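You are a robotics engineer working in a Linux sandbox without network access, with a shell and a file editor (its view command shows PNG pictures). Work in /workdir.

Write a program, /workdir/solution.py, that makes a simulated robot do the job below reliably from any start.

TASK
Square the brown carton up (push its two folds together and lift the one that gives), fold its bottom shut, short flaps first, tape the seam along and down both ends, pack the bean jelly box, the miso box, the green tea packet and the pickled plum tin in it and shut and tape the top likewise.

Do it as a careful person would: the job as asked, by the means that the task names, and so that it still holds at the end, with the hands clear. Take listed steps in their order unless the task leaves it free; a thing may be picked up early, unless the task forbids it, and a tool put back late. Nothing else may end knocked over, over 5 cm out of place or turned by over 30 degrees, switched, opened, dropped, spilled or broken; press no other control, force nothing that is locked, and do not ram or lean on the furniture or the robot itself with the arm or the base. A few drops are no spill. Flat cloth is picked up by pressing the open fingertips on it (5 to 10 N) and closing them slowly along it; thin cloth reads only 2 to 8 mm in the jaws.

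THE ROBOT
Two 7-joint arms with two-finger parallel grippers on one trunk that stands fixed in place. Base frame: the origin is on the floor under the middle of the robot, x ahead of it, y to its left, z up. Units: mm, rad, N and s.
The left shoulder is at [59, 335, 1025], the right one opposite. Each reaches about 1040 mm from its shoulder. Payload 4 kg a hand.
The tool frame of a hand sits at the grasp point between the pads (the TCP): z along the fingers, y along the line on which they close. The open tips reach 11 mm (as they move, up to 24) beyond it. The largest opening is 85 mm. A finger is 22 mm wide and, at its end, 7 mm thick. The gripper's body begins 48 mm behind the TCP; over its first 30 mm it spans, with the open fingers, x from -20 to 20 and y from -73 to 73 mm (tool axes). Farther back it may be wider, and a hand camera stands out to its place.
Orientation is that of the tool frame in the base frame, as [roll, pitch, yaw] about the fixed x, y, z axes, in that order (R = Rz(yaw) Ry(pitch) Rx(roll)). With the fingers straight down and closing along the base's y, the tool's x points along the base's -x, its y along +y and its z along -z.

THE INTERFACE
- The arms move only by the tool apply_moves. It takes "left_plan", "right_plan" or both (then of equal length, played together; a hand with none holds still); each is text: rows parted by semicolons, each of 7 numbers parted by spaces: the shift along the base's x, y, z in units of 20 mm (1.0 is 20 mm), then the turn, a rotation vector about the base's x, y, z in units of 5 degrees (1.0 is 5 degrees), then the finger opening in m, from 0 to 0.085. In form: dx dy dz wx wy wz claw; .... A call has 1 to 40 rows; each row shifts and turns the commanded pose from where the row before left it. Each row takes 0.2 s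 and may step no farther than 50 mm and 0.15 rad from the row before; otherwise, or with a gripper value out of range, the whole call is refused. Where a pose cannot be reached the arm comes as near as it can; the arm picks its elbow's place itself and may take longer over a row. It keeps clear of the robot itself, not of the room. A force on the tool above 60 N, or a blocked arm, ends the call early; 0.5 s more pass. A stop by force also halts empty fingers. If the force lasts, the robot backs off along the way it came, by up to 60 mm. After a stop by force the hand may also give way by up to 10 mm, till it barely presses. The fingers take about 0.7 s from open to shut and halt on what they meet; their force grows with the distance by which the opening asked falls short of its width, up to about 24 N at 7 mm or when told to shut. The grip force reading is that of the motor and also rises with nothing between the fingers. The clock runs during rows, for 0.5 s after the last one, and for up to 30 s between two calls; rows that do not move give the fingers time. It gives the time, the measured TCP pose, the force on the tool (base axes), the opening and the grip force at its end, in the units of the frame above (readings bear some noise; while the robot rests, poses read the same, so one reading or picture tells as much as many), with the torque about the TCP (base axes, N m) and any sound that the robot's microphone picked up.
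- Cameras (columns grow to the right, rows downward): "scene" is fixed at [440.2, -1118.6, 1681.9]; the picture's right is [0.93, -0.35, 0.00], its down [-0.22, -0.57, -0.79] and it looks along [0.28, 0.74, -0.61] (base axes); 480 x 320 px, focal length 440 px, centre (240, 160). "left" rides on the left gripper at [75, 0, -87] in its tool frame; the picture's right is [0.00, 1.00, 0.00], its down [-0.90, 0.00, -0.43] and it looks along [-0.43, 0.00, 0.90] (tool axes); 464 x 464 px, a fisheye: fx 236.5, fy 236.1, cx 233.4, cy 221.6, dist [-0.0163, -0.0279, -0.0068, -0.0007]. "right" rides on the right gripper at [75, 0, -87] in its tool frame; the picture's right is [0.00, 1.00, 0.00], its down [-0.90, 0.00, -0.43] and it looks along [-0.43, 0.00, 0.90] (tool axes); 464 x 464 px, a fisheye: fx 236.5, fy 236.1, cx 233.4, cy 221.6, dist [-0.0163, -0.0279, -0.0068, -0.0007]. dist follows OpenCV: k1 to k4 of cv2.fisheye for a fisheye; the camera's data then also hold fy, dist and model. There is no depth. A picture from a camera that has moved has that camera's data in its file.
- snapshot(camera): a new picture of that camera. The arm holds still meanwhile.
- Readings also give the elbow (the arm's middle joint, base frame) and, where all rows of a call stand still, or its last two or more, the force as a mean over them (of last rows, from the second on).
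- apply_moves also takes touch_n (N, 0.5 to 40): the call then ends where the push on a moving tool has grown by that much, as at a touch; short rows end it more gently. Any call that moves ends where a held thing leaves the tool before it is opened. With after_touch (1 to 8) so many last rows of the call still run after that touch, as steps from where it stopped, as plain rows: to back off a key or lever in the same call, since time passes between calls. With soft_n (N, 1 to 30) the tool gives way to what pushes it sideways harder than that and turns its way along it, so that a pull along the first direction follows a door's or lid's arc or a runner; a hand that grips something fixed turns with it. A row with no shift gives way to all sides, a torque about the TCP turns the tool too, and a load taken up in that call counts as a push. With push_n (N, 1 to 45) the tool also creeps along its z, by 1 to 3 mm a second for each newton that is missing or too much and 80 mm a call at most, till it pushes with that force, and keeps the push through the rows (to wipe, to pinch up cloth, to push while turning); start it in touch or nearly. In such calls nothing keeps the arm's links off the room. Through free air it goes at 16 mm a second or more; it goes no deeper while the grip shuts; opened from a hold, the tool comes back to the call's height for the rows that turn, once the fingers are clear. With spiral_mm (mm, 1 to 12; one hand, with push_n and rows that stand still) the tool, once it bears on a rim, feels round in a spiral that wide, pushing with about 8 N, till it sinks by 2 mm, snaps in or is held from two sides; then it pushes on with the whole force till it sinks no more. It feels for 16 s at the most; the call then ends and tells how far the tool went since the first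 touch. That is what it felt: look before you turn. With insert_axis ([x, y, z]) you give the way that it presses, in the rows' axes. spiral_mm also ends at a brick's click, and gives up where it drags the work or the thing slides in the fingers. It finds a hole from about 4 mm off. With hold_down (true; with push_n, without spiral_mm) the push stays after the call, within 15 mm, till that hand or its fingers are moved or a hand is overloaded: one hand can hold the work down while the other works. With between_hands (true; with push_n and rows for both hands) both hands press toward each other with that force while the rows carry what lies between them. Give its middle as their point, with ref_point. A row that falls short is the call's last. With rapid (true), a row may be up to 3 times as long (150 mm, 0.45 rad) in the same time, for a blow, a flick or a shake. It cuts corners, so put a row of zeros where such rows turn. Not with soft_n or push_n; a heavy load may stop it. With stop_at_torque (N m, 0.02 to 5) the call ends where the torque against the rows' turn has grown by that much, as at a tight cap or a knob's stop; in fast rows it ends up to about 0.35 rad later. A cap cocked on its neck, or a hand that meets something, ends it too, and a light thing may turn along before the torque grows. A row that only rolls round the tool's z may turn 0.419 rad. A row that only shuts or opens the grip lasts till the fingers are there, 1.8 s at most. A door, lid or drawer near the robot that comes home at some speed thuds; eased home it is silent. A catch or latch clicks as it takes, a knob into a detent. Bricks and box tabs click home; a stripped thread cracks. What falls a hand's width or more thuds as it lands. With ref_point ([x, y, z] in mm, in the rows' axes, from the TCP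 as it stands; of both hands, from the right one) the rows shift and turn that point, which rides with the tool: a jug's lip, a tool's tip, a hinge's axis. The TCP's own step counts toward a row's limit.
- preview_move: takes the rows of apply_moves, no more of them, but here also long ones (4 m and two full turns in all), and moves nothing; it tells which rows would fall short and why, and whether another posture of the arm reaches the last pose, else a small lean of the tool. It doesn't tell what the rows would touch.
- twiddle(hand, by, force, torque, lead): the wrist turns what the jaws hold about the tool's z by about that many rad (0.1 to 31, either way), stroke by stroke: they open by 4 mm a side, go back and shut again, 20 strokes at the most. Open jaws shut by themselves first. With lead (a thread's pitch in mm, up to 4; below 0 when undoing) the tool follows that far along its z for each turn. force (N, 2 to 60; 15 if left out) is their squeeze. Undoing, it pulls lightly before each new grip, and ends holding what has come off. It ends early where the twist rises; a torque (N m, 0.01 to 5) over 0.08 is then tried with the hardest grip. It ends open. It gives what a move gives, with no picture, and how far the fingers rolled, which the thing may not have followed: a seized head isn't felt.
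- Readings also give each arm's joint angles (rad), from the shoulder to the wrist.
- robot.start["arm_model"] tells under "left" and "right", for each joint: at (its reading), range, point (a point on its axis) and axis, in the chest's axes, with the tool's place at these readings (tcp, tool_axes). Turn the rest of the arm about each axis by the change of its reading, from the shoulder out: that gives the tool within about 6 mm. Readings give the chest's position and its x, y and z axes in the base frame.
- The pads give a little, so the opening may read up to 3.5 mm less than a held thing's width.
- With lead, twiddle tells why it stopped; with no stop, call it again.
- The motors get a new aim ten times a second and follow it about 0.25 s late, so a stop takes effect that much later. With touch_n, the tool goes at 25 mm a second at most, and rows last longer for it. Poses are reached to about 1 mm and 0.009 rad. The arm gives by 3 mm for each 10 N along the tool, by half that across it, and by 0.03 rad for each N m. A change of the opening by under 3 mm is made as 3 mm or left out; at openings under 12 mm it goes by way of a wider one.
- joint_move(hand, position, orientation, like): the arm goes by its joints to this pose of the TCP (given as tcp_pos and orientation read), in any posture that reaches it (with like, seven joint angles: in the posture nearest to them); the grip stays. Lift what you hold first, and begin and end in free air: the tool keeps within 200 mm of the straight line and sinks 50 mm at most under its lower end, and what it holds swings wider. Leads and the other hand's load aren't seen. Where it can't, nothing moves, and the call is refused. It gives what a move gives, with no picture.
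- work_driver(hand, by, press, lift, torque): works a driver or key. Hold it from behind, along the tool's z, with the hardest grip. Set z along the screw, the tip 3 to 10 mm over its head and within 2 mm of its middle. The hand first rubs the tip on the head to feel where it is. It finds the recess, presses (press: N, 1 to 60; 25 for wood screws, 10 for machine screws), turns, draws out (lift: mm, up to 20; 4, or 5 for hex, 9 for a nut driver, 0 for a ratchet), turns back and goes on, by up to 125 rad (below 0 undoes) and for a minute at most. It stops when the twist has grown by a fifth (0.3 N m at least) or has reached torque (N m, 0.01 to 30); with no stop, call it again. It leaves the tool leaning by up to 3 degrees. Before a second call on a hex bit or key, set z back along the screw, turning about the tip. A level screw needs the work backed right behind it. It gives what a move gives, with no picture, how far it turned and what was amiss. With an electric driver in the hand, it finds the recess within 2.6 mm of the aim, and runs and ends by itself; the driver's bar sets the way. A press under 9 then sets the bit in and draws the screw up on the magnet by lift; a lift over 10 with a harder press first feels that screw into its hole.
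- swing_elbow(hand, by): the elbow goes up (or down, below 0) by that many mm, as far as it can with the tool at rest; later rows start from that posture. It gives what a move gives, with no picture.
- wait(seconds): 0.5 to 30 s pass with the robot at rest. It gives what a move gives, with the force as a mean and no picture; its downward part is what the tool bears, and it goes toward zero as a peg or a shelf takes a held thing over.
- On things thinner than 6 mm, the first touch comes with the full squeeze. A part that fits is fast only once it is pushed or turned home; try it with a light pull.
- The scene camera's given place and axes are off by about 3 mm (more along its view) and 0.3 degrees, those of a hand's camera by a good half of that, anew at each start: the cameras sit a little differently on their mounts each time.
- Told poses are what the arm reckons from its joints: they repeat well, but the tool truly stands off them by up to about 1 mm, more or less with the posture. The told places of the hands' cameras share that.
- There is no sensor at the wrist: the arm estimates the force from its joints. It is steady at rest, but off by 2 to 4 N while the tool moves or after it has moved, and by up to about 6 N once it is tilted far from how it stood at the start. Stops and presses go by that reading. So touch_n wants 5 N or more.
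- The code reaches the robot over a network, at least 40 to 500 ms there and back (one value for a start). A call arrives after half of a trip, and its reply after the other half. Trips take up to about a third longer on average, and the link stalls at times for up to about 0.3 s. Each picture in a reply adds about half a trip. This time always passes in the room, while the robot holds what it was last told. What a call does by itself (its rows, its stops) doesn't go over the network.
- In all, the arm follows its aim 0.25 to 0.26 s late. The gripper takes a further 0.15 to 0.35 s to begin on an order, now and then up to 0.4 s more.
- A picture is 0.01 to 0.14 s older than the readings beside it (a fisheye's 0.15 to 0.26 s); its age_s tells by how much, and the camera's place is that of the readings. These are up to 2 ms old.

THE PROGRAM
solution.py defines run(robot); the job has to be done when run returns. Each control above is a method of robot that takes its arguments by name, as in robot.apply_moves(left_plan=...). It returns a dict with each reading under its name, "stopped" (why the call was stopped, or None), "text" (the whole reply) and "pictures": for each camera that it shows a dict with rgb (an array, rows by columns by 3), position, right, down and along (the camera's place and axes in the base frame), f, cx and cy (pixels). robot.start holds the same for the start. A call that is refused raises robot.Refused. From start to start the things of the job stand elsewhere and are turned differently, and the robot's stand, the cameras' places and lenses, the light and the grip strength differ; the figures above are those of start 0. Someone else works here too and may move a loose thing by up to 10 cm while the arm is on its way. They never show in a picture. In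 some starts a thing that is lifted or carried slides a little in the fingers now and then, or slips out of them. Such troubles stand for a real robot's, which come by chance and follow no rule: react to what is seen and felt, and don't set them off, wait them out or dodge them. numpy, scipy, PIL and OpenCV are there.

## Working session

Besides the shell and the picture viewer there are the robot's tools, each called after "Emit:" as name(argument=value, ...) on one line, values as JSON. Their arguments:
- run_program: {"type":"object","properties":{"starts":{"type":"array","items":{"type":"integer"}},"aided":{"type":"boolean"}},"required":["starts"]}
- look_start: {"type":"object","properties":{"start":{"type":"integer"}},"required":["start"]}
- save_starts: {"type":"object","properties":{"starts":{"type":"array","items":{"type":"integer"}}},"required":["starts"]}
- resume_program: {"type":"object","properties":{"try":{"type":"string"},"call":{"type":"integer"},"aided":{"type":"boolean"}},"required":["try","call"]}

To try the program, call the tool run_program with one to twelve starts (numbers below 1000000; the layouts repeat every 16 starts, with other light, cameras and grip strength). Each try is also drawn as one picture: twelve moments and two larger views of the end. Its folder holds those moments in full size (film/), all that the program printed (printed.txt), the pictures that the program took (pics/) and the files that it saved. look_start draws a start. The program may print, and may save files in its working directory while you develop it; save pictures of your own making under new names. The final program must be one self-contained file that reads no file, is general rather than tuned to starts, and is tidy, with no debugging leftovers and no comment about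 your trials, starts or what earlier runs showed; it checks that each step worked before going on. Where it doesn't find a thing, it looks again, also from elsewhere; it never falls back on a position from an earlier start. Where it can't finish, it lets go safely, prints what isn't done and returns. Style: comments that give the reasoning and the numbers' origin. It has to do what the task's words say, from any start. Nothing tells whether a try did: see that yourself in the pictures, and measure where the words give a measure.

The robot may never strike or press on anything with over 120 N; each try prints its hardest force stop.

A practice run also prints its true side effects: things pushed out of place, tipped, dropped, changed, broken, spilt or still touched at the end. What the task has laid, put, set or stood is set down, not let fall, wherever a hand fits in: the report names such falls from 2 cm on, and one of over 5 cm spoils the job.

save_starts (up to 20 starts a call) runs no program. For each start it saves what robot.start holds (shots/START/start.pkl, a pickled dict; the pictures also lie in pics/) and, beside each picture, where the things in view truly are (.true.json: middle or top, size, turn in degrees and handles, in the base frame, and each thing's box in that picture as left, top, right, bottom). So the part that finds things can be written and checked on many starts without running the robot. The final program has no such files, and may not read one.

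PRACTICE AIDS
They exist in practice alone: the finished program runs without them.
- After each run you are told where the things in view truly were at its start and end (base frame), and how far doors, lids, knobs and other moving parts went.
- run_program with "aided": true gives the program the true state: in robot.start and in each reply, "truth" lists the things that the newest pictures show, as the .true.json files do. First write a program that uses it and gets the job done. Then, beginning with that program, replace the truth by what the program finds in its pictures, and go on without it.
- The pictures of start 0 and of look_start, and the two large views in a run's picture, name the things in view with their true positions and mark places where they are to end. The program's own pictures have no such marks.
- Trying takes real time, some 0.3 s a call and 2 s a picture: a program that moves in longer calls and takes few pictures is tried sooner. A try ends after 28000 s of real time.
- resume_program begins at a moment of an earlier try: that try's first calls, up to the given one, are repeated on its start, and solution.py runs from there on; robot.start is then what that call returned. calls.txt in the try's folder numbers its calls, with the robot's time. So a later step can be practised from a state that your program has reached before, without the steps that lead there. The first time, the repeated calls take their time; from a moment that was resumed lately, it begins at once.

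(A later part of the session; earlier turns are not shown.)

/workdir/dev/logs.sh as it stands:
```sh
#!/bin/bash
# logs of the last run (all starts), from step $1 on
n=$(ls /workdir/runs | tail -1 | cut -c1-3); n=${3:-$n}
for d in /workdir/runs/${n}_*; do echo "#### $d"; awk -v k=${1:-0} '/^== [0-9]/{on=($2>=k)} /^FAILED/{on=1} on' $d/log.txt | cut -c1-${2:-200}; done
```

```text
truly, at the start (base frame, mm): bean jelly box middle [666.0, -284.0, 758.0], turned -57.0 degrees; brown carton inside top [398.0, -538.0, 818.0], turned -159.0 degrees; miso box middle [579.0, -293.0, 764.0], turned -57.0 degrees; green tea packet middle [510.0, -338.0, 762.0], turned -57.0 degrees; pickled plum tin middle [594.0, -398.0, 765.0], turned -57.0 degrees; brown carton back bottom flap middle [242.0, -552.0, 751.0], turned to 0.0 degrees (shut 90.0, open 0.0); brown carton front bottom flap middle [382.0, -497.0, 742.0], turned to 0.0 degrees (shut 90.0, open 0.0); brown carton left bottom flap middle [416.0, -488.0, 748.0], turned to 0.0 degrees (shut 90.0, open 0.0); brown carton right bottom flap middle [211.0, -569.0, 744.0], turned to -0.0 degrees (shut 90.0, open 0.0); brown carton back wall middle [275.0, -635.0, 751.0], turned to 178.0 degrees (shut 90.0, open 0.0); brown carton left wall middle [447.0, -567.0, 748.0], turned to 2.0 degrees (shut 90.0, open 0.0); green tray middle [598.0, -329.0, 747.0], turned -57.0 degrees
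truly, at the end (base frame, mm): brown carton middle [372.0, -437.0, 792.0], turned -13.0 degrees; bean jelly box middle [666.0, -284.0, 758.0], turned -57.0 degrees; brown carton inside top [355.0, -512.0, 748.0], turned -13.0 degrees; miso box middle [579.0, -293.0, 764.0], turned -57.0 degrees; green tea packet middle [511.0, -338.0, 762.0], turned -57.0 degrees; pickled plum tin middle [594.0, -398.0, 765.0], turned -57.0 degrees; brown carton left top flap middle [249.0, -487.0, 877.0], turned to 0.4 degrees (shut 90.0, open 0.0); brown carton right top flap middle [466.0, -537.0, 877.0], turned to 0.4 degrees (shut 90.0, open 0.0); brown carton front top flap middle [372.0, -437.0, 881.0], turned to 0.3 degrees (shut 90.0, open 0.0); brown carton back top flap middle [344.0, -587.0, 881.0], turned to 0.7 degrees (shut 90.0, open 0.0); brown carton left wall middle [249.0, -487.0, 792.0], turned to 87.6 degrees (shut 90.0, open 0.0); brown carton right wall middle [467.0, -537.0, 792.0], turned to 87.6 degrees (shut 90.0, open 0.0); brown carton back wall middle [343.0, -588.0, 793.0], turned to 92.4 degrees (shut 90.0, open 0.0); brown carton left bottom flap middle [286.0, -494.0, 746.0], turned to 89.8 degrees (shut 90.0, open 0.0); brown carton right bottom flap middle [429.0, -530.0, 746.0], turned to 89.8 degrees (shut 90.0, open 0.0); brown carton front bottom flap middle [363.0, -474.0, 742.0], turned to 90.1 degrees (shut 90.0, open 0.0)
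truly, parts that move: brown carton back bottom flap turns from 90 (shut) to 0 (open) degrees: 0 at the start, -1.4 to 90.4 on the way, 90 at the end; brown carton front bottom flap turns from 90 (shut) to 0 (open) degrees: 0 at the start, 0 to 90.5 on the way, 90.1 at the end; brown carton left bottom flap turns from 90 (shut) to 0 (open) degrees: 0 at the start, 0 to 130.9 on the way, 89.8 at the end; brown carton right bottom flap turns from 90 (shut) to 0 (open) degrees: -0 at the start, -0 to 110.9 on the way, 89.8 at the end; brown carton back wall turns from 90 (shut) to 0 (open) degrees: 178 at the start, 45 to 178 on the way, 92.4 at the end; brown carton left wall turns from 90 (shut) to 0 (open) degrees: 2 at the start, 2 to 135 on the way, 87.6 at the end; brown carton back top flap turns from 90 (shut) to 0 (open) degrees: 0 at the start, 0 to 5.8 on the way, 0.7 at the end; brown carton front top flap turns from 90 (shut) to 0 (open) degrees: 0 at the start, 0 to 2.4 on the way, 0.3 at the end

start 9: the program ran to its end; ended at 340 s after 142 calls; force stops 0; side effects: carton back bottom is still touched; carton front bottom is still touched; picture: runs/048_start9/film.png
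truly, at the start (base frame, mm): brown carton middle [674.0, -137.0, 742.0], turned -85.0 degrees; bean jelly box middle [731.0, 135.0, 758.0], turned -89.0 degrees; brown carton inside top [629.0, -141.0, 818.0], turned -85.0 degrees; miso box middle [652.0, 174.0, 764.0], turned -89.0 degrees; green tea packet middle [570.0, 172.0, 762.0], turned -89.0 degrees; pickled plum tin middle [611.0, 77.0, 765.0], turned -89.0 degrees; brown carton front bottom flap middle [585.0, -145.0, 742.0], turned to 0.0 degrees (shut 90.0, open 0.0); brown carton left bottom flap middle [586.0, -110.0, 748.0], turned to 0.0 degrees (shut 90.0, open 0.0); brown carton back bottom flap middle [598.0, -295.0, 751.0], turned to 0.0 degrees (shut 90.0, open 0.0); green tray middle [649.0, 134.0, 747.0], turned -89.0 degrees; brown carton left wall middle [671.0, -103.0, 748.0], turned to 2.0 degrees (shut 90.0, open 0.0); brown carton back wall middle [687.0, -287.0, 751.0], turned to 178.0 degrees (shut 90.0, open 0.0); brown carton left top flap middle [755.0, -95.0, 748.0], turned to 0.0 degrees (shut 90.0, open 0.0); brown carton front top flap middle [762.0, -130.0, 742.0], turned to 0.0 degrees (shut 90.0, open 0.0); brown carton back top flap middle [775.0, -279.0, 751.0], turned to 0.0 degrees (shut 90.0, open 0.0); red tape gun middle [699.0, -475.0, 769.0], turned -22.0 degrees
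truly, at the end (base frame, mm): brown carton middle [563.0, -211.0, 866.0], turned -48.0 degrees; bean jelly box middle [731.0, 135.0, 758.0], turned -89.0 degrees; brown carton inside top [620.0, -159.0, 911.0], turned -48.0 degrees; green tea packet middle [570.0, 172.0, 762.0], turned -89.0 degrees; brown carton left bottom flap middle [570.0, -103.0, 913.0], turned to 89.6 degrees (shut 90.0, open 0.0); brown carton back bottom flap middle [647.0, -131.0, 919.0], turned to 86.7 degrees (shut 90.0, open 0.0); brown carton front bottom flap middle [591.0, -185.0, 920.0], turned to 86.0 degrees (shut 90.0, open 0.0); brown carton left wall middle [544.0, -75.0, 866.0], turned to 91.2 degrees (shut 90.0, open 0.0); brown carton back wall middle [675.0, -105.0, 866.0], turned to 88.8 degrees (shut 90.0, open 0.0); brown carton right bottom flap middle [668.0, -213.0, 913.0], turned to 89.5 degrees (shut 90.0, open 0.0); red tape gun middle [633.0, -580.0, 786.0], turned -23.0 degrees; brown carton left top flap middle [544.0, -75.0, 781.0], turned to 0.0 degrees (shut 90.0, open 0.0); brown carton right wall middle [694.0, -241.0, 866.0], turned to 91.2 degrees (shut 90.0, open 0.0); brown carton front top flap middle [565.0, -209.0, 778.0], turned to 3.5 degrees (shut 90.0, open 0.0); brown carton back top flap middle [676.0, -105.0, 778.0], turned to -1.1 degrees (shut 90.0, open 0.0); brown carton right top flap middle [694.0, -241.0, 782.0], turned to -0.0 degrees (shut 90.0, open 0.0)
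truly, parts that move: brown carton front bottom flap turns from 90 (shut) to 0 (open) degrees: 0 at the start, 0 to 90.3 on the way, 86 at the end; brown carton left bottom flap turns from 90 (shut) to 0 (open) degrees: 0 at the start, 0 to 120.2 on the way, 89.6 at the end; brown carton back bottom flap turns from 90 (shut) to 0 (open) degrees: 0 at the start, 0 to 90.7 on the way, 86.7 at the end; brown carton left wall turns from 90 (shut) to 0 (open) degrees: 2 at the start, 2 to 135 on the way, 91.2 at the end; brown carton back wall turns from 90 (shut) to 0 (open) degrees: 178 at the start, 45 to 178 on the way, 88.8 at the end; brown carton left top flap turns from 90 (shut) to 0 (open) degrees: 0 at the start, 0 to 0 on the way, 0 at the end; brown carton front top flap turns from 90 (shut) to 0 (open) degrees: 0 at the start, -0.1 to 3.9 on the way, 3.5 at the end; brown carton back top flap turns from 90 (shut) to 0 (open) degrees: 0 at the start, -1.3 to 2.5 on the way, -1.1 at the end

start 10: the program ran to its end; ended at 198 s after 46 calls; force stops 0; side effects: carton right is still touched; carton back is still touched; picture: runs/048_start10/film.png
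truly, at the start (base frame, mm): brown carton middle [541.0, 355.0, 742.0], turned -28.0 degrees; bean jelly box middle [436.0, 598.0, 758.0], turned -46.0 degrees; brown carton inside top [520.0, 316.0, 818.0], turned -28.0 degrees; miso box middle [352.0, 573.0, 764.0], turned -46.0 degrees; green tea packet middle [293.0, 516.0, 762.0], turned -46.0 degrees; pickled plum tin middle [388.0, 473.0, 765.0], turned -46.0 degrees; tea towel middle [504.0, 763.0, 757.0], its own corners [[440.0, 880.0, 741.0], [486.0, 794.0, 741.0], [492.0, 620.0, 741.0], [617.0, 796.0, 741.0]], 30% lying open; green tray middle [377.0, 541.0, 747.0], turned -46.0 degrees; brown carton left top flap middle [549.0, 447.0, 748.0], turned to 0.0 degrees (shut 90.0, open 0.0); brown carton front top flap middle [582.0, 434.0, 742.0], turned to 0.0 degrees (shut 90.0, open 0.0); brown carton left wall middle [509.0, 372.0, 748.0], turned to 2.0 degrees (shut 90.0, open 0.0); brown carton front bottom flap middle [499.0, 277.0, 742.0], turned to 0.0 degrees (shut 90.0, open 0.0); brown carton left bottom flap middle [470.0, 296.0, 748.0], turned to 0.0 degrees (shut 90.0, open 0.0); brown carton back bottom flap middle [632.0, 207.0, 751.0], turned to 0.0 degrees (shut 90.0, open 0.0)
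truly, at the end (base frame, mm): brown carton middle [530.0, 365.0, 742.0], turned -33.0 degrees; bean jelly box middle [436.0, 599.0, 758.0], turned -46.0 degrees; miso box middle [352.0, 573.0, 764.0], turned -46.0 degrees; green tea packet middle [293.0, 516.0, 762.0], turned -46.0 degrees; pickled plum tin middle [387.0, 474.0, 765.0], turned -46.0 degrees; brown carton right wall middle [597.0, 320.0, 813.0], turned to 113.8 degrees (shut 90.0, open 0.0); brown carton right bottom flap middle [551.0, 249.0, 813.0], turned to -0.0 degrees (shut 90.0, open 0.0); brown carton back wall middle [479.0, 399.0, 883.0], turned to 66.2 degrees (shut 90.0, open 0.0); brown carton back bottom flap middle [430.0, 324.0, 883.0], turned to 0.0 degrees (shut 90.0, open 0.0); brown carton right top flap middle [644.0, 391.0, 813.0], turned to -0.1 degrees (shut 90.0, open 0.0); brown carton back top flap middle [528.0, 473.0, 883.0], turned to -0.4 degrees (shut 90.0, open 0.0); brown carton left wall middle [411.0, 443.0, 812.0], turned to 113.8 degrees (shut 90.0, open 0.0); brown carton front bottom flap middle [481.0, 291.0, 742.0], turned to 1.1 degrees (shut 90.0, open 0.0); brown carton left top flap middle [461.0, 512.0, 813.0], turned to 6.1 degrees (shut 90.0, open 0.0); brown carton left bottom flap middle [364.0, 373.0, 811.0], turned to -0.0 degrees (shut 90.0, open 0.0); brown carton front top flap middle [579.0, 439.0, 742.0], turned to 0.6 degrees (shut 90.0, open 0.0)
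truly, parts that move: brown carton left top flap turns from 90 (shut) to 0 (open) degrees: 0 at the start, 0 to 6.2 on the way, 6.1 at the end; brown carton front top flap turns from 90 (shut) to 0 (open) degrees: 0 at the start, 0 to 0.7 on the way, 0.6 at the end; brown carton left wall turns from 90 (shut) to 0 (open) degrees: 2 at the start, 2 to 113.8 on the way, 113.8 at the end; brown carton front bottom flap turns from 90 (shut) to 0 (open) degrees: 0 at the start, 0 to 1.2 on the way, 1.1 at the end; brown carton left bottom flap turns from 90 (shut) to 0 (open) degrees: 0 at the start, 0 to 0 on the way, -0 at the end; brown carton back bottom flap turns from 90 (shut) to 0 (open) degrees: 0 at the start, 0 to 0 on the way, 0 at the end; brown carton back wall turns from 90 (shut) to 0 (open) degrees: 178 at the start, 66.2 to 178 on the way, 66.2 at the end; brown carton back top flap turns from 90 (shut) to 0 (open) degrees: 0 at the start, -0.4 to 0 on the way, -0.4 at the end

start 11: the program ran to its end; ended at 250 s after 83 calls; force stops 0; side effects: carton left bottom is still touched; carton right bottom is still touched; picture: runs/048_start11/film.png
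truly, at the start (base frame, mm): bean jelly box middle [482.0, 620.0, 758.0], turned -47.0 degrees; brown carton inside top [604.0, 382.0, 818.0], turned -53.0 degrees; miso box middle [397.0, 596.0, 764.0], turned -47.0 degrees; green tea packet middle [337.0, 540.0, 762.0], turned -47.0 degrees; pickled plum tin middle [431.0, 496.0, 765.0], turned -47.0 degrees; green tray middle [422.0, 564.0, 747.0], turned -47.0 degrees; brown carton left bottom flap middle [551.0, 386.0, 748.0], turned to 0.0 degrees (shut 90.0, open 0.0); brown carton left wall middle [619.0, 437.0, 748.0], turned to 2.0 degrees (shut 90.0, open 0.0); brown carton front bottom flap middle [569.0, 355.0, 742.0], turned to 0.0 degrees (shut 90.0, open 0.0); tea towel middle [539.0, 798.0, 757.0], its own corners [[476.0, 916.0, 741.0], [522.0, 830.0, 741.0], [527.0, 655.0, 741.0], [652.0, 832.0, 741.0]], 30% lying open; brown carton left top flap middle [686.0, 488.0, 748.0], turned to 0.0 degrees (shut 90.0, open 0.0)
truly, at the end (base frame, mm): brown carton middle [627.0, 168.0, 866.0], turned -34.0 degrees; bean jelly box middle [482.0, 620.0, 758.0], turned -47.0 degrees; brown carton inside top [670.0, 231.0, 911.0], turned -34.0 degrees; miso box middle [397.0, 596.0, 764.0], turned -47.0 degrees; green tea packet middle [337.0, 540.0, 762.0], turned -47.0 degrees; pickled plum tin middle [431.0, 496.0, 765.0], turned -47.0 degrees; brown carton left bottom flap middle [610.0, 270.0, 909.0], turned to 96.1 degrees (shut 90.0, open 0.0); brown carton back bottom flap middle [718.0, 291.0, 955.0], turned to 0.0 degrees (shut 90.0, open 0.0); brown carton back wall middle [718.0, 291.0, 866.0], turned to 92.6 degrees (shut 90.0, open 0.0); brown carton right bottom flap middle [734.0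, 189.0, 914.0], turned to 89.0 degrees (shut 90.0, open 0.0); brown carton front bottom flap middle [627.0, 168.0, 955.0], turned to 0.1 degrees (shut 90.0, open 0.0); brown carton left wall middle [580.0, 292.0, 866.0], turned to 87.4 degrees (shut 90.0, open 0.0); brown carton right wall middle [765.0, 167.0, 866.0], turned to 87.4 degrees (shut 90.0, open 0.0); brown carton back top flap middle [718.0, 291.0, 778.0], turned to 0.6 degrees (shut 90.0, open 0.0); brown carton front top flap middle [627.0, 168.0, 778.0], turned to 1.3 degrees (shut 90.0, open 0.0); brown carton right top flap middle [765.0, 167.0, 782.0], turned to -0.0 degrees (shut 90.0, open 0.0)
truly, parts that move: brown carton left bottom flap turns from 90 (shut) to 0 (open) degrees: 0 at the start, 0 to 113.4 on the way, 96.1 at the end; brown carton left wall turns from 90 (shut) to 0 (open) degrees: 2 at the start, 2 to 135 on the way, 87.4 at the end; brown carton front bottom flap turns from 90 (shut) to 0 (open) degrees: 0 at the start, 0 to 0.7 on the way, 0.1 at the end; brown carton left top flap turns from 90 (shut) to 0 (open) degrees: 0 at the start, 0 to 0 on the way, 0 at the end; brown carton back bottom flap turns from 90 (shut) to 0 (open) degrees: 0 at the start, 0 to 0 on the way, 0 at the end; brown carton back wall turns from 90 (shut) to 0 (open) degrees: 178 at the start, 45 to 178 on the way, 92.6 at the end; brown carton back top flap turns from 90 (shut) to 0 (open) degrees: 0 at the start, 0 to 1 on the way, 0.6 at the end; brown carton front top flap turns from 90 (shut) to 0 (open) degrees: 0 at the start, 0 to 1.3 on the way, 1.3 at the end

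start 12: the program ran to its end; ended at 321 s after 111 calls; force stops 0; side effects: none; picture: runs/048_start12/film.png
truly, at the start (base frame, mm): bean jelly box middle [600.0, -434.0, 758.0], turned -138.0 degrees; brown carton inside top [362.0, -600.0, 818.0], turned -161.0 degrees; miso box middle [578.0, -349.0, 764.0], turned -138.0 degrees; green tea packet middle [523.0, -288.0, 762.0], turned -138.0 degrees; pickled plum tin middle [477.0, -380.0, 765.0], turned -138.0 degrees; brown carton left bottom flap middle [382.0, -550.0, 748.0], turned to 0.0 degrees (shut 90.0, open 0.0); brown carton left wall middle [410.0, -630.0, 748.0], turned to 2.0 degrees (shut 90.0, open 0.0); brown carton front bottom flap middle [347.0, -558.0, 742.0], turned to 0.0 degrees (shut 90.0, open 0.0); brown carton left top flap middle [438.0, -710.0, 748.0], turned to 0.0 degrees (shut 90.0, open 0.0); brown carton front top flap middle [406.0, -726.0, 742.0], turned to 0.0 degrees (shut 90.0, open 0.0); green tray middle [545.0, -373.0, 747.0], turned -138.0 degrees; brown carton back bottom flap middle [206.0, -607.0, 751.0], turned to 0.0 degrees (shut 90.0, open 0.0); brown carton back wall middle [235.0, -691.0, 751.0], turned to 178.0 degrees (shut 90.0, open 0.0); brown carton right bottom flap middle [174.0, -622.0, 744.0], turned to -0.0 degrees (shut 90.0, open 0.0); brown carton back top flap middle [264.0, -775.0, 751.0], turned to 0.0 degrees (shut 90.0, open 0.0)
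truly, at the end (base frame, mm): brown carton middle [454.0, -508.0, 866.0], turned 167.0 degrees; bean jelly box middle [600.0, -434.0, 758.0], turned -138.0 degrees; miso box middle [578.0, -349.0, 764.0], turned -138.0 degrees; green tea packet middle [523.0, -288.0, 762.0], turned -138.0 degrees; pickled plum tin middle [477.0, -380.0, 765.0], turned -138.0 degrees; brown carton back bottom flap middle [413.0, -656.0, 955.0], turned to 0.0 degrees (shut 90.0, open 0.0); brown carton back wall middle [413.0, -656.0, 866.0], turned to 92.8 degrees (shut 90.0, open 0.0); brown carton right bottom flap middle [332.0, -560.0, 951.0], turned to 12.4 degrees (shut 90.0, open 0.0); brown carton left bottom flap middle [508.0, -598.0, 925.0], turned to 71.5 degrees (shut 90.0, open 0.0); brown carton right wall middle [324.0, -558.0, 866.0], turned to 87.2 degrees (shut 90.0, open 0.0); brown carton front bottom flap middle [454.0, -507.0, 955.0], turned to -1.4 degrees (shut 90.0, open 0.0); brown carton back top flap middle [413.0, -656.0, 778.0], turned to 1.0 degrees (shut 90.0, open 0.0); brown carton right top flap middle [324.0, -557.0, 782.0], turned to -0.1 degrees (shut 90.0, open 0.0); brown carton front top flap middle [454.0, -509.0, 778.0], turned to 0.9 degrees (shut 90.0, open 0.0); brown carton left top flap middle [542.0, -607.0, 782.0], turned to 0.0 degrees (shut 90.0, open 0.0); green tray middle [545.0, -373.0, 747.0], turned -138.0 degrees
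truly, parts that move: brown carton left bottom flap turns from 90 (shut) to 0 (open) degrees: 0 at the start, 0 to 119.9 on the way, 71.5 at the end; brown carton left wall turns from 90 (shut) to 0 (open) degrees: 2 at the start, 2 to 135 on the way, 87.2 at the end; brown carton front bottom flap turns from 90 (shut) to 0 (open) degrees: 0 at the start, -1.4 to 1.2 on the way, -1.4 at the end; brown carton left top flap turns from 90 (shut) to 0 (open) degrees: 0 at the start, 0 to 0 on the way, 0 at the end; brown carton front top flap turns from 90 (shut) to 0 (open) degrees: 0 at the start, 0 to 1.3 on the way, 0.9 at the end; brown carton back bottom flap turns from 90 (shut) to 0 (open) degrees: 0 at the start, 0 to 0 on the way, 0 at the end; brown carton back wall turns from 90 (shut) to 0 (open) degrees: 178 at the start, 45 to 178 on the way, 92.8 at the end; brown carton right bottom flap turns from 90 (shut) to 0 (open) degrees: -0 at the start, -0 to 13 on the way, 12.4 at the end

start 13: the program ran to its end; ended at 949 s after 366 calls; force stops 0; side effects: none; picture: runs/048_start13/film.png
truly, at the start (base frame, mm): bean jelly box middle [489.0, 560.0, 758.0], turned -45.0 degrees; brown carton inside top [594.0, 304.0, 818.0], turned -45.0 degrees; miso box middle [406.0, 533.0, 764.0], turned -45.0 degrees; green tea packet middle [348.0, 475.0, 762.0], turned -45.0 degrees; pickled plum tin middle [443.0, 434.0, 765.0], turned -45.0 degrees; green tray middle [431.0, 502.0, 747.0], turned -45.0 degrees; brown carton left wall middle [601.0, 361.0, 748.0], turned to 2.0 degrees (shut 90.0, open 0.0); brown carton left top flap middle [661.0, 421.0, 748.0], turned to 0.0 degrees (shut 90.0, open 0.0); brown carton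 left bottom flap middle [541.0, 301.0, 748.0], turned to 0.0 degrees (shut 90.0, open 0.0); tea towel middle [539.0, 727.0, 757.0], its own corners [[476.0, 845.0, 741.0], [522.0, 759.0, 741.0], [527.0, 585.0, 741.0], [652.0, 761.0, 741.0]], 30% lying open; brown carton front top flap middle [689.0, 399.0, 742.0], turned to 0.0 degrees (shut 90.0, open 0.0); brown carton front bottom flap middle [563.0, 273.0, 742.0], turned to 0.0 degrees (shut 90.0, open 0.0)
truly, at the end (base frame, mm): brown carton middle [558.0, -347.0, 155.0], turned -85.0 degrees; bean jelly box middle [665.0, 179.0, 794.0], turned 150.0 degrees; brown carton inside top [602.0, -343.0, 79.0], turned -85.0 degrees; miso box middle [665.0, 179.0, 760.0], turned -28.0 degrees; green tea packet middle [586.0, 226.0, 758.0], turned -30.0 degrees; pickled plum tin middle [588.0, 221.0, 797.0], turned 150.0 degrees; red tape gun middle [922.0, 87.0, 769.0], turned 45.0 degrees; green tray middle [431.0, 502.0, 747.0], turned -45.0 degrees; yellow t-shirt middle [1198.0, 55.0, 772.0], its own corners (two of the hem, then the upper outer ends) [[1137.0, 106.0, 741.0], [1195.0, 62.0, 741.0], [1162.0, -50.0, 741.0], [1212.0, 147.0, 741.0]], the middle of its top edge [1240.0, -22.0, 745.0], 20% lying open
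truly, parts that move: brown carton left wall turns from 90 (shut) to 0 (open) degrees: 2 at the start, 2 to 135 on the way, 87.9 at the end; brown carton left top flap turns from 90 (shut) to 0 (open) degrees: 0 at the start, -27.9 to 0 on the way, -27.9 at the end; brown carton left bottom flap turns from 90 (shut) to 0 (open) degrees: 0 at the start, 0 to 116.2 on the way, 90 at the end; brown carton front top flap turns from 90 (shut) to 0 (open) degrees: 0 at the start, 0 to 22 on the way, 22 at the end; brown carton front bottom flap turns from 90 (shut) to 0 (open) degrees: 0 at the start, 0 to 90.5 on the way, 90.3 at the end; brown carton right bottom flap turns from 90 (shut) to 0 (open) degrees: -0 at the start, -0 to 104.6 on the way, 90 at the end; brown carton back bottom flap turns from 90 (shut) to 0 (open) degrees: 0 at the start, 0 to 90.3 on the way, 90.3 at the end; brown carton right wall turns from 90 (shut) to 0 (open) degrees: 2 at the start, 2 to 135 on the way, 87.9 at the end
```

```bash
cd /workdir; for d in runs/048_*; do echo "## $d: $(grep -E '^(FAILED|== END)' $d/log.txt | cut -c1-170)"; done; dev/logs.sh 5 170 048 | awk '/^####/{on=($2~/start0$/)} on' | sed -n 1,75p
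```

```text
## runs/048_start0: == END call 342 t=871 heard: rip, rip, rip, ripheard: ripheard: rip, rip, rip, rip, rip, ripheard: ripheard: snapheard: rip, rip, ripheard: snap
## runs/048_start1: FAILED 10 turn the carton on its end Trouble('no way to turn the carton') 
## runs/048_start10: FAILED 3 square the carton Trouble('a move was stopped: stopped in row 17 (right hand): the arm was blocked; the commanded pose is now the measured one') 
## runs/048_start11: FAILED 6 shut the bottom Trouble('no way to fold a long flap') 
## runs/048_start12: FAILED 6 shut the bottom Trouble('no way to fold a long flap') 
## runs/048_start13: == END call 366 t=948 heard: rip, rip, rip, rip, ripheard: ripheard: rip, rip, rip, rip, rip, ripheard: ripheard: snapheard: thud
## runs/048_start2: FAILED 10 turn the carton on its end Trouble('no way to turn the carton') 
## runs/048_start3: FAILED 6 shut the bottom Trouble('no way to fold a long flap') 
## runs/048_start4: == END call 349 t=884 heard: rip, rip, rip, ripheard: rip, ripheard: rip, rip, rip, rip, rip, ripheard: snapheard: rip, rip, rip, ripheard: rip, ripheard: rip, rip, rip, 
## runs/048_start5: FAILED 20 tape the top Trouble('a move was stopped: out of reach') 
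## runs/048_start8: FAILED 12 put it in place Trouble('the carton would not go to its place') 
## runs/048_start9: FAILED 7 take the tape gun Trouble('a move was stopped: stopped in row 15 (right hand): the held thing left the tool; the commanded pose is now the measured one') 
#### /workdir/runs/048_start0
== 5 put it in place  call 43  t=136
 plan move the carton =1.00 1.00 1s ['r az118 ln0']
   53   155 drag+set  R e[0 0 1] F[-1 -1  0] g4 
   carton off by [ 4.8 -2.4  0. ] 0.1 deg lewa=84.5
 plan move the carton =1.00 1.00 2s ['l az-134 ln6', 'r az-134 ln9']
   67   177 drag+set  L e[0 1 1] F[ 0 -1  0] g4 R e[0 0 0] F[-2  1  0] g4 
== 6 shut the bottom  call 71  t=180
 plan fold a short flap =1.00 1.00 1s ['r az-122 ln20']
   carton off by [ 0.1  0.1 -0. ] 0.0 deg lewa=89.9
   78   196 fold      R e[0 1 0] F[-1  1  1] g0 
 plan fold a short flap =0.82 -0.98>0.26>0.26>0.60>0.60>0.60 -0.28>0.23>0.58>0.82 3s ['r az-128 ln25']
   carton off by [ 13.3 -12.5   0. ] 1.7 deg lewa=88.5 ribofl=65.5
 plan fold a short flap =0.88 0.47>0.88>0.88 1s ['r az-142 ln15']
   carton off by [-0.  0.  0.] 0.0 deg lewa=88.5 ribofl=65.5
   94   242 fold      R e[1 0 1] F[0 0 4] g0 
 plan hold the short flaps down =0.93 0.92>0.93 1s ['r az-135 ln9']
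   carton off by [ 4.9  1.3 -0. ] 0.2 deg ribofl=65.3 lebofl=69.9 lewa=91.8 batofl=1.3
 plan hold the short flaps down =0.96 0.96 0s ['r az-132 ln12']
   carton off by [-0. -0.  0.] 0.0 deg ribofl=65.3 lebofl=69.9 lewa=91.8 batofl=1.3
  109   277 catch+spa R e[1 0 1] F[-2  0  4] g85 
      ## ribofl=95.4 lebofl=95.2 lewa=91 batofl=1.2 off [-2  0  0] [0 0 0]
 plan fold a long flap =0.70 0.70>0.70>0.70>0.70>0.70>0.70 4s ['l az106 ln49', 'r az-132 ln12']
      why: 0.70 r fold10 [ 7 46  7] s21
   carton off by [-1.5  1.3  0. ] 0.1 deg ribofl=95.8 lebofl=95.6 lewa=91 batofl=1.2
  116   294 fold+pres L e[-1 -2 10] F[-8  1 14] g0 
  117   297 withdraw  R e[ 0 -1  0] F[-1  0 -1] g85 
  118   300 turn      L e[ 3 -1  7] F[ 2 -1  8] g0 
 plan fold a long flap =1.00 1.00 1s ['r az-125 ln24']
   carton off by [-3.5  1.3  0. ] 0.2 deg lebofl=90 babofl=90.3 lewa=91.7 ribofl=90 frtofl=1.8
 plan fold a long flap =1.00 1.00 1s ['r az-91 ln31']
   carton off by [-0.1 -0.   0. ] 0.0 deg lebofl=90 babofl=90.3 lewa=91.7 ribofl=90 frtofl=1.8
  127   316 fold+pres R e[ 2  0 11] F[-3 -2 15] g0 
  128   321 spread+ho L e[-1 -1 12] F[-4  2 19] g64 
      ## lebofl=90 frbofl=90.3 babofl=90.3 lewa=91.8 ribofl=90 frtofl=1.8 off [0 0 0] [0 0 0]
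== 7 take the tape gun  call 130  t=324
 plan take the tape gun =1.00 1.00 1s ['r az-165 ln30']
  137   340 on        R e[0 0 0] F[-3  1  0] g50 
  139   347 up        R e[0 0 0] F[-2  1 -5] g22 
   grip: gun centre in tool [ 40.4 -16.4  33.9] expected [ 41.6 -18.   24. ] yaw/tilt 15.0 12 gap 22.0
   pivoted by -10.1
== 8 tape the bottom  call 140  t=347
 plan tape the seam =1.00 1.00 3s ['r az-157 ln56', 'l az93 ln52']
   grip: gun centre in tool [ 37.6 -18.4  32.4] expected [ 36.7 -18.   30.9] yaw/tilt 123.0 92 gap 22.0
  147   373 stick+on  R e[ 1 -2  9] F[1 0 7] g22 L e[-1 -2 12] F[-4  1 18] g64 heard: rip, rip, rip, ripheard: rip
  148   375 make way  R e[ 1 -2  9] F[1 0 7] g22 L e[0 0 0] F[-4  0  2] g0 
  149   377 brace     R e[ 1 -2  9] F[1 0 7] g22 L e[-1  0 13] F[-6  3 18] g0 
  151   390 along+off R e[-2  2 -1] F[-5  4 -4] g22 L e[ 0 -1 13] F[-5  2 18] g0 heard: rip, rip, rip, rip, rip, ripheard: rip
      joints of right off plan by 1.03 [1.79, 0.45, 0.79, 2.23, -1.21, -0.55, -1.73] [2.15, 1.2, 1.79, 2.23, -1.86, 0.49, -1.35]
  152   393 cut       R e[ 1 -1  0] F[-2  0 -3] g22 L e[ 0 -1 13] F[-6  3 19] g0 
      joints of right off plan by 1.13 [1.77, 0.57, 0.71, 2.24, -1.15, -0.61, -1.89] [2.14, 1.31, 1.73, 2.26, -1.99, 0.52, -1.33]
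      ## babofl=90.3 lebofl=90 lewa=91.7 frbofl=90.3 ribofl=90 frtofl=1.3 off [2 1 0] [0 0 0]
  154   398 leave     R e[1 0 0] F[-2  0 -5] g22 L e[ 0 -1 13] F[-6  2 18] g0 heard: snap
      joints of right off plan by 1.17 [1.77, 0.06, 0.8, 2.01, -2.01, -0.46, -0.84] [2.18, 0.76, 1.97, 2.02, -1.26, 0.65, -1.81]
  155   400 let go    R e[1 0 0] F[-2  2 -6] g22 L e[-1  1  0] F[-3 -1 -2] g0 
      joints of right off plan by 1.17 [1.78, 0.06, 0.8, 2.02, -2.01, -0.46, -0.84] [2.18, 0.76, 1.97, 2.02, -1.26, 0.65, -1.81]
== 9 put the tape gun back  call 155  t=400
   grip: gun centre in tool [ 40.9 -16.6  31.1] expected [ 36.7 -18.   30.9] yaw/tilt -48.0 88 gap 22.5
 plan put the tape gun back =1.00 1.00 0s ['r az-165 ln40']
== 10 turn the carton on its end  call 167  t=429
 plan turn the carton =1.00 1.00 1s ['r az-100 ln55', 'l az96 ln60']
  174   442 take      R e[-3 -3 -1] F[-8 -4  2] g60 L e[5 6 0] F[4 5 0] g0 
  175   448 turn      R e[-3 -3  0] F[-8 -7  1] g60 L e[ 6  5 -1] F[2 5 0] g0 
  176   451 set       R e[-1 -1  0] F[-1  1 -1] g60 L e[2 0 0] F[-4 -2  1] g0 
   carton off by [ 0.9 -1.2 -1.8] 1.8 deg frbofl=90.2 lewa=91.7 babofl=90.2 lebofl=89.9 ribofl=89.9 ritofl=1.1
== 11 turn the carton upright  call 179  t=453
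 plan turn the carton =1.00 1.00 1s ['r az-98 ln49', 'l az90 ln39']
  187   469 take      R e[-3 -4  0] F[-9 -6  3] g61 L e[6 6 0] F[5 6 0] g0 
  188   476 turn      R e[-1 -4 -1] F[-6 -7 -2] g61 L e[5 8 0] F[2 7 2] g0 
  189   478 set       R e[1 1 1] F[-4  0 -1] g60 L e[ 0  0 -1] F[-2  0  0] g0 
   carton off by [-0.7  1.2 -3.5] 2.0 deg ritofl=1.1 babofl=90.1 frbofl=90.2 lewa=91.7 ribofl=89.9
== 12 put it in place  call 192  t=480
== 13 pack the miso box  call 192  t=480
 plan pack the miso box =0.68 0.66>0.68>0.69>0.69>0.68>0.68 6s ['l az168 ln23']
      why: 0.68 l leave33 [  7 -62 -79] s18
```

View /workdir/runs/048_start0/film.png

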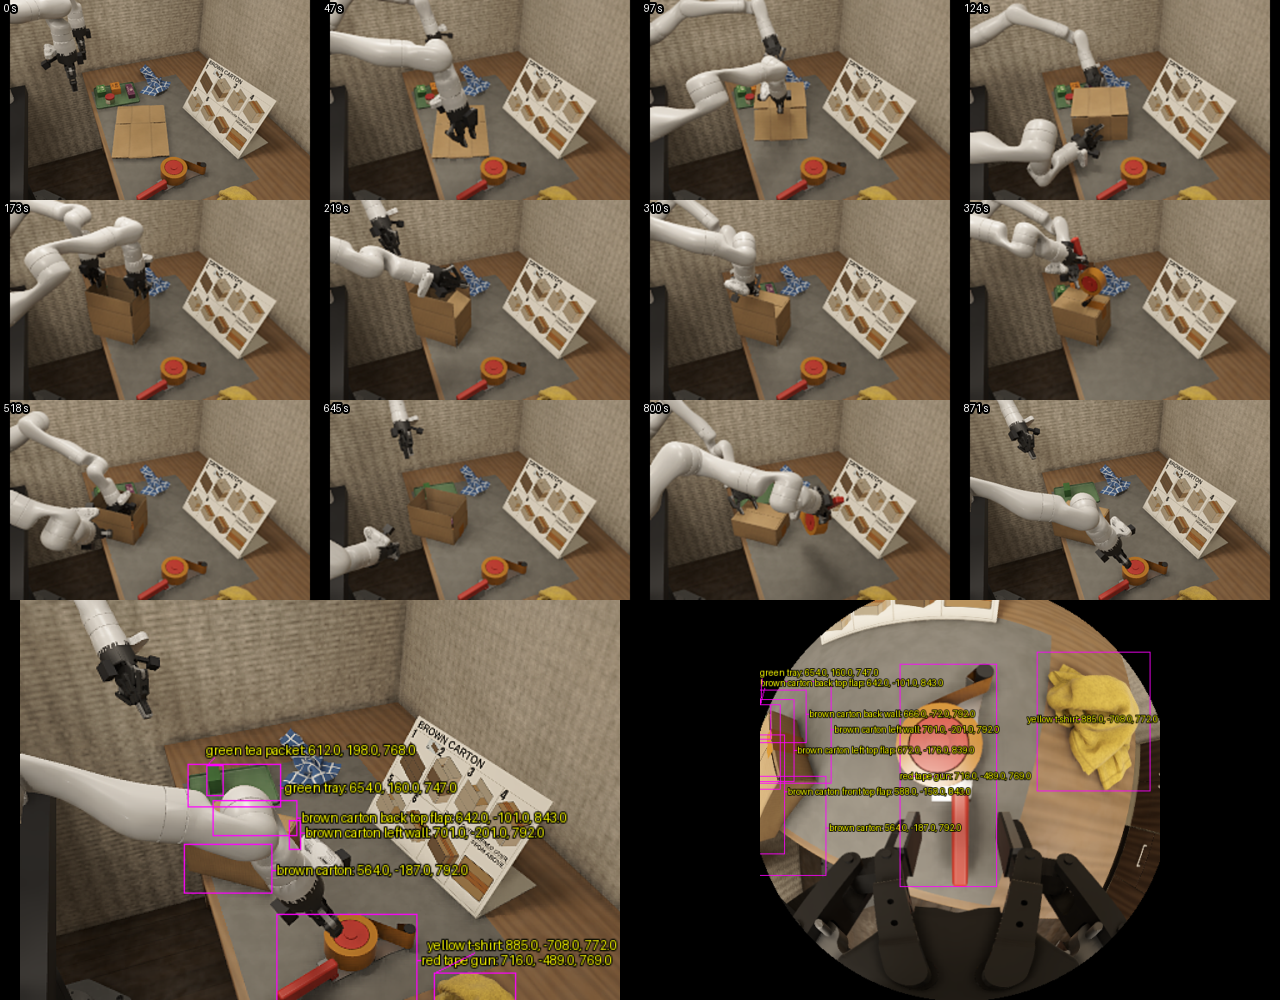

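```bash
cd /workdir; sec(){ awk -v a=$2 -v b=$3 '/^== [0-9]/{on=($2>=a&&$2<=b)} on' runs/048_start$1/log.txt | cut -c1-${4:-190}; }; sec 0 13 16; echo ------ 13; sec 13 8 12 | grep -v "off plan"
```

```text
== 13 pack the miso box  call 192  t=480
 plan pack the miso box =0.68 0.66>0.68>0.69>0.69>0.68>0.68 6s ['l az168 ln23']
      why: 0.68 l leave33 [  7 -62 -79] s18
  204   512 lift+carr L e[0 0 1] F[-3  0  0] g52 
  205   517 in        L e[-1  0  1] F[-1  0 -1] g52 
  206   518 down      L e[0 0 1] F[-2  2  2] g52 
== 14 pack the green tea packet  call 208  t=523
 plan pack the green tea packet =0.67 0.66>0.66>0.66>0.67>0.67>0.67 10s ['l az147 ln15']
      why: 0.67 l leave36 [  7 -61 -78] s18
  218   544 near      L e[4 0 8] F[ 2  1 11] g72 
  220   554 lift+carr L e[-1 -1  0] F[-1  0  0] g0 
  221   558 in        L e[-1  0 -1] F[-1  0  2] g0 
  222   560 down      L e[-1  0  0] F[-1  0  2] g0 
== 15 pack the bean jelly box  call 224  t=564
 plan pack the bean jelly box =0.77 0.69>0.77>0.76>0.77>0.76>0.77 6s ['l az133 ln29']
  235   593 lift+carr L e[ 1  1 -1] F[-2  0 -2] g38 
  236   597 in        L e[ 0  0 -2] F[-2  0  0] g38 
  237   598 down      L e[ 0 -1  1] F[-2  0  3] g38 
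== 16 pack the pickled plum tin  call 239  t=602
 plan pack the pickled plum tin =0.67 0.66>0.66>0.66>0.67>0.67>0.67 6s ['l az128 ln15']
      why: 0.67 l down25 [ -7 -62 -79] s18 ; 0.96 l reach in21
  251   630 lift+carr L e[ 0 -1 -1] F[-2  1  0] g52 
  252   634 in        L e[ 1 -1  0] F[-1  0  1] g52 
  253   635 down      L e[ 1  0 -1] F[0 1 1] g52 
------ 13
== 8 tape the bottom  call 128  t=361
 plan tape the seam =1.00 1.00 2s ['r az-145 ln61', 'l az100 ln68']
   grip: gun centre in tool [ 41.4 -16.8  31.8] expected [ 37.9 -18.   29.5] yaw/tilt 21.0 93 gap 22.0
  135   386 stick+on  R e[0 0 8] F[-1  0  4] g22 L e[ 0 -1 13] F[ 1  1 23] g63 heard: rip, rip, rip, rip, ripheard: rip
  136   390 make way  R e[0 0 8] F[-2  0  4] g22 L e[1 0 0] F[0 0 1] g0 
  137   392 brace     R e[0 0 8] F[-1  0  4] g22 L e[ 0  0 13] F[-2  2 21] g0 
  139   404 along+off R e[-5  2 -3] F[-6  2 -4] g22 L e[ 1  0 13] F[ 0  0 20] g0 heard: rip, rip, rip, rip, rip, ripheard: rip
  140   408 cut       R e[ 0 -1  0] F[-2  0 -2] g22 L e[ 1  0 13] F[ 0  0 20] g0 
      ## babofl=90.3 lebofl=90 frbofl=90.3 ribofl=90 lewa=87.9 batofl=1.5 off [ 2 -1  0] [0 0 0]
  142   412 leave     R e[1 0 0] F[-2  0 -3] g22 L e[ 1  0 13] F[ 0  2 20] g0 
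  143   414 let go    R e[1 0 1] F[-2  0 -2] g22 L e[ 1  1 -1] F[1 0 0] g0 
== 9 put the tape gun back  call 143  t=414
   grip: gun centre in tool [ 42.1 -16.8  30.5] expected [ 37.9 -18.   29.5] yaw/tilt -27.0 92 gap 22.0
 plan put the tape gun back =1.00 1.00 1s ['r az-135 ln37']
== 10 turn the carton on its end  call 155  t=448
 plan turn the carton =1.00 reach reach 1.00 2s ['r az-86 ln57', 'l az99 ln35']
   carton not seen
  166   470 take      R e[0 0 0] F[-2  0  0] g61 L e[0 0 0] F[1 1 0] g0 
  167   477 turn      R e[ 0  0 -1] F[ 3  1 -1] g61 L e[ 0  1 -1] F[0 0 0] g0 
  168   480 set       R e[0 0 0] F[ 2  4 -1] g61 L e[1 2 0] F[0 0 0] g0 
   carton not seen
== 11 turn the carton upright  call 172  t=482
 plan turn the carton =1.00 reach 1.00 2s ['r az-109 ln45', 'l az92 ln34']
   carton not seen
  181   500 take      R e[-1  0  0] F[-2  0  0] g61 L e[0 0 0] F[ 1  0 -1] g0 
  182   507 turn      R e[ 0 -1  1] F[ 2  1 -1] g61 L e[ 0  0 -1] F[0 0 1] g0 
  183   510 set       R e[ 0 -1  1] F[ 2  1 -1] g61 L e[ 0  0 -1] F[ 0 -1  0] g0 
   carton not seen
== 12 put it in place  call 187  t=512
 plan move the carton =1.00 1.00 1s ['r az150 ln51', 'l az150 ln8']
   carton not seen
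  199   535 drag+set  R e[ 0 -1  0] F[0 0 1] g0 L e[0 0 0] F[2 1 0] g0 
   carton not seen
```

```bash
cd /workdir; grep -l snap runs/0[123]*/log.txt runs/0[123]*/printed.txt 2>/dev/null; ls runs/021*; for s in 0 1 2 4 5 8 13; do echo "$s: $(grep -n -E 'snap|^== (8|9|10|20|21|22) ' runs/048_start$s/log.txt | cut -c1-28 | tr '\n' ';')"; done; grep -B12 -A3 "heard: snap" runs/02*/log.txt | cut -c1-220 | head -40
```

```text
runs/023_start4/log.txt
runs/025_start1/log.txt
runs/025_start4/log.txt
runs/038_start1/log.txt
runs/039_start1/log.txt
calls.txt
film
film.png
log.txt
pics
printed.txt
rec.pkl
solution.py
0: 68:== 8 tape the bottom  cal;79:  154   398 leave     R e;83:== 9 put the tape gun bac;86:== 10 turn the carton on ;155:== 20 tape the top  call;161:  326   836 along+off R ;170:== 21 put the tape gun b;176:== 22 slide the tape gun;177:== END call 342 t=871 he;
1: 67:== 8 tape the bottom  cal;78:  154   389 leave     R e;82:== 9 put the tape gun bac;85:== 10 turn the carton on ;
2: 66:== 8 tape the bottom  cal;84:== 9 put the tape gun bac;88:== 10 turn the carton on ;
4: 65:== 8 tape the bottom  cal;80:== 9 put the tape gun bac;83:== 10 turn the carton on ;145:== 20 tape the top  call;151:  334   848 along+off R ;156:  337   856 leave     R ;160:== 21 put the tape gun b;163:== 22 slide the tape gun;164:== END call 349 t=884 he;
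5: 77:== 8 tape the bottom  cal;92:== 9 put the tape gun bac;97:== 10 turn the carton on ;166:== 20 tape the top  call;
8: 73:== 8 tape the bottom  cal;85:== 9 put the tape gun bac;89:== 10 turn the carton on ;
13: 70:== 8 tape the bottom  cal;85:== 9 put the tape gun bac;88:== 10 turn the carton on ;164:== 20 tape the top  call;178:== 21 put the tape gun b;182:== 22 slide the tape gun;187:== END call 366 t=948 he;
runs/023_start4/log.txt-226.0 L [ 693.5  152.1 1030.7] err [ -3.1   1.5 -21.1] 1.3deg F [-1.3 -1.1  0.2] gap 53.1 0.1 el [ 387  329 1290] 
runs/023_start4/log.txt-   ## left gone carton [577.0, -26.0, 866.0] yaw -103 tilt 90 gun [608.0, -222.0, 1019.0] yaw 83 tilt 88 lebofl=90.5 lewa=91.2 ribofl=90.5 babofl=90.4 frbofl=90.4
runs/023_start4/log.txt-228.6 R [ 616.2 -231.5 1063.4] err [-1.3 -1.  -1.6] 0.3deg F [-0.9 -1.  -2.9] gap 22.1 25.0 el [ 320 -629 1162] 
runs/023_start4/log.txt-   ## 110 carton [577.0, -26.0, 866.0] yaw -103 tilt 90 gun [613.0, -193.0, 1020.0] yaw 83 tilt 88 lebofl=90.5 lewa=91.2 ribofl=90.5 babofl=90.4 frbofl=90.4
runs/023_start4/log.txt-[-0.2, 0.42, 0.13]
runs/023_start4/log.txt:230.4 R [ 622.9 -202.3 1063.4] err [-0.4 -0.4 -2.7] 0.3deg F [-2.8 -1.2 -3.2] gap 22.1 25.1 el [ 349 -600 1168] heard: snap
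runs/023_start4/log.txt-   ## 140 carton [577.0, -26.0, 866.0] yaw -103 tilt 90 gun [621.0, -163.0, 1020.0] yaw 83 tilt 88 lebofl=90.5 lewa=91.2 ribofl=90.5 babofl=90.4 frbofl=90.4
runs/023_start4/log.txt-[-0.4, 0.5, 0.28]
runs/023_start4/log.txt-232.2 R [ 629.7 -173.  1063.4] err [ 0.1 -0.7 -2.3] 0.3deg F [-1.7 -1.4 -3.3] gap 22.1 25.2 el [ 374 -569 1171] 
```

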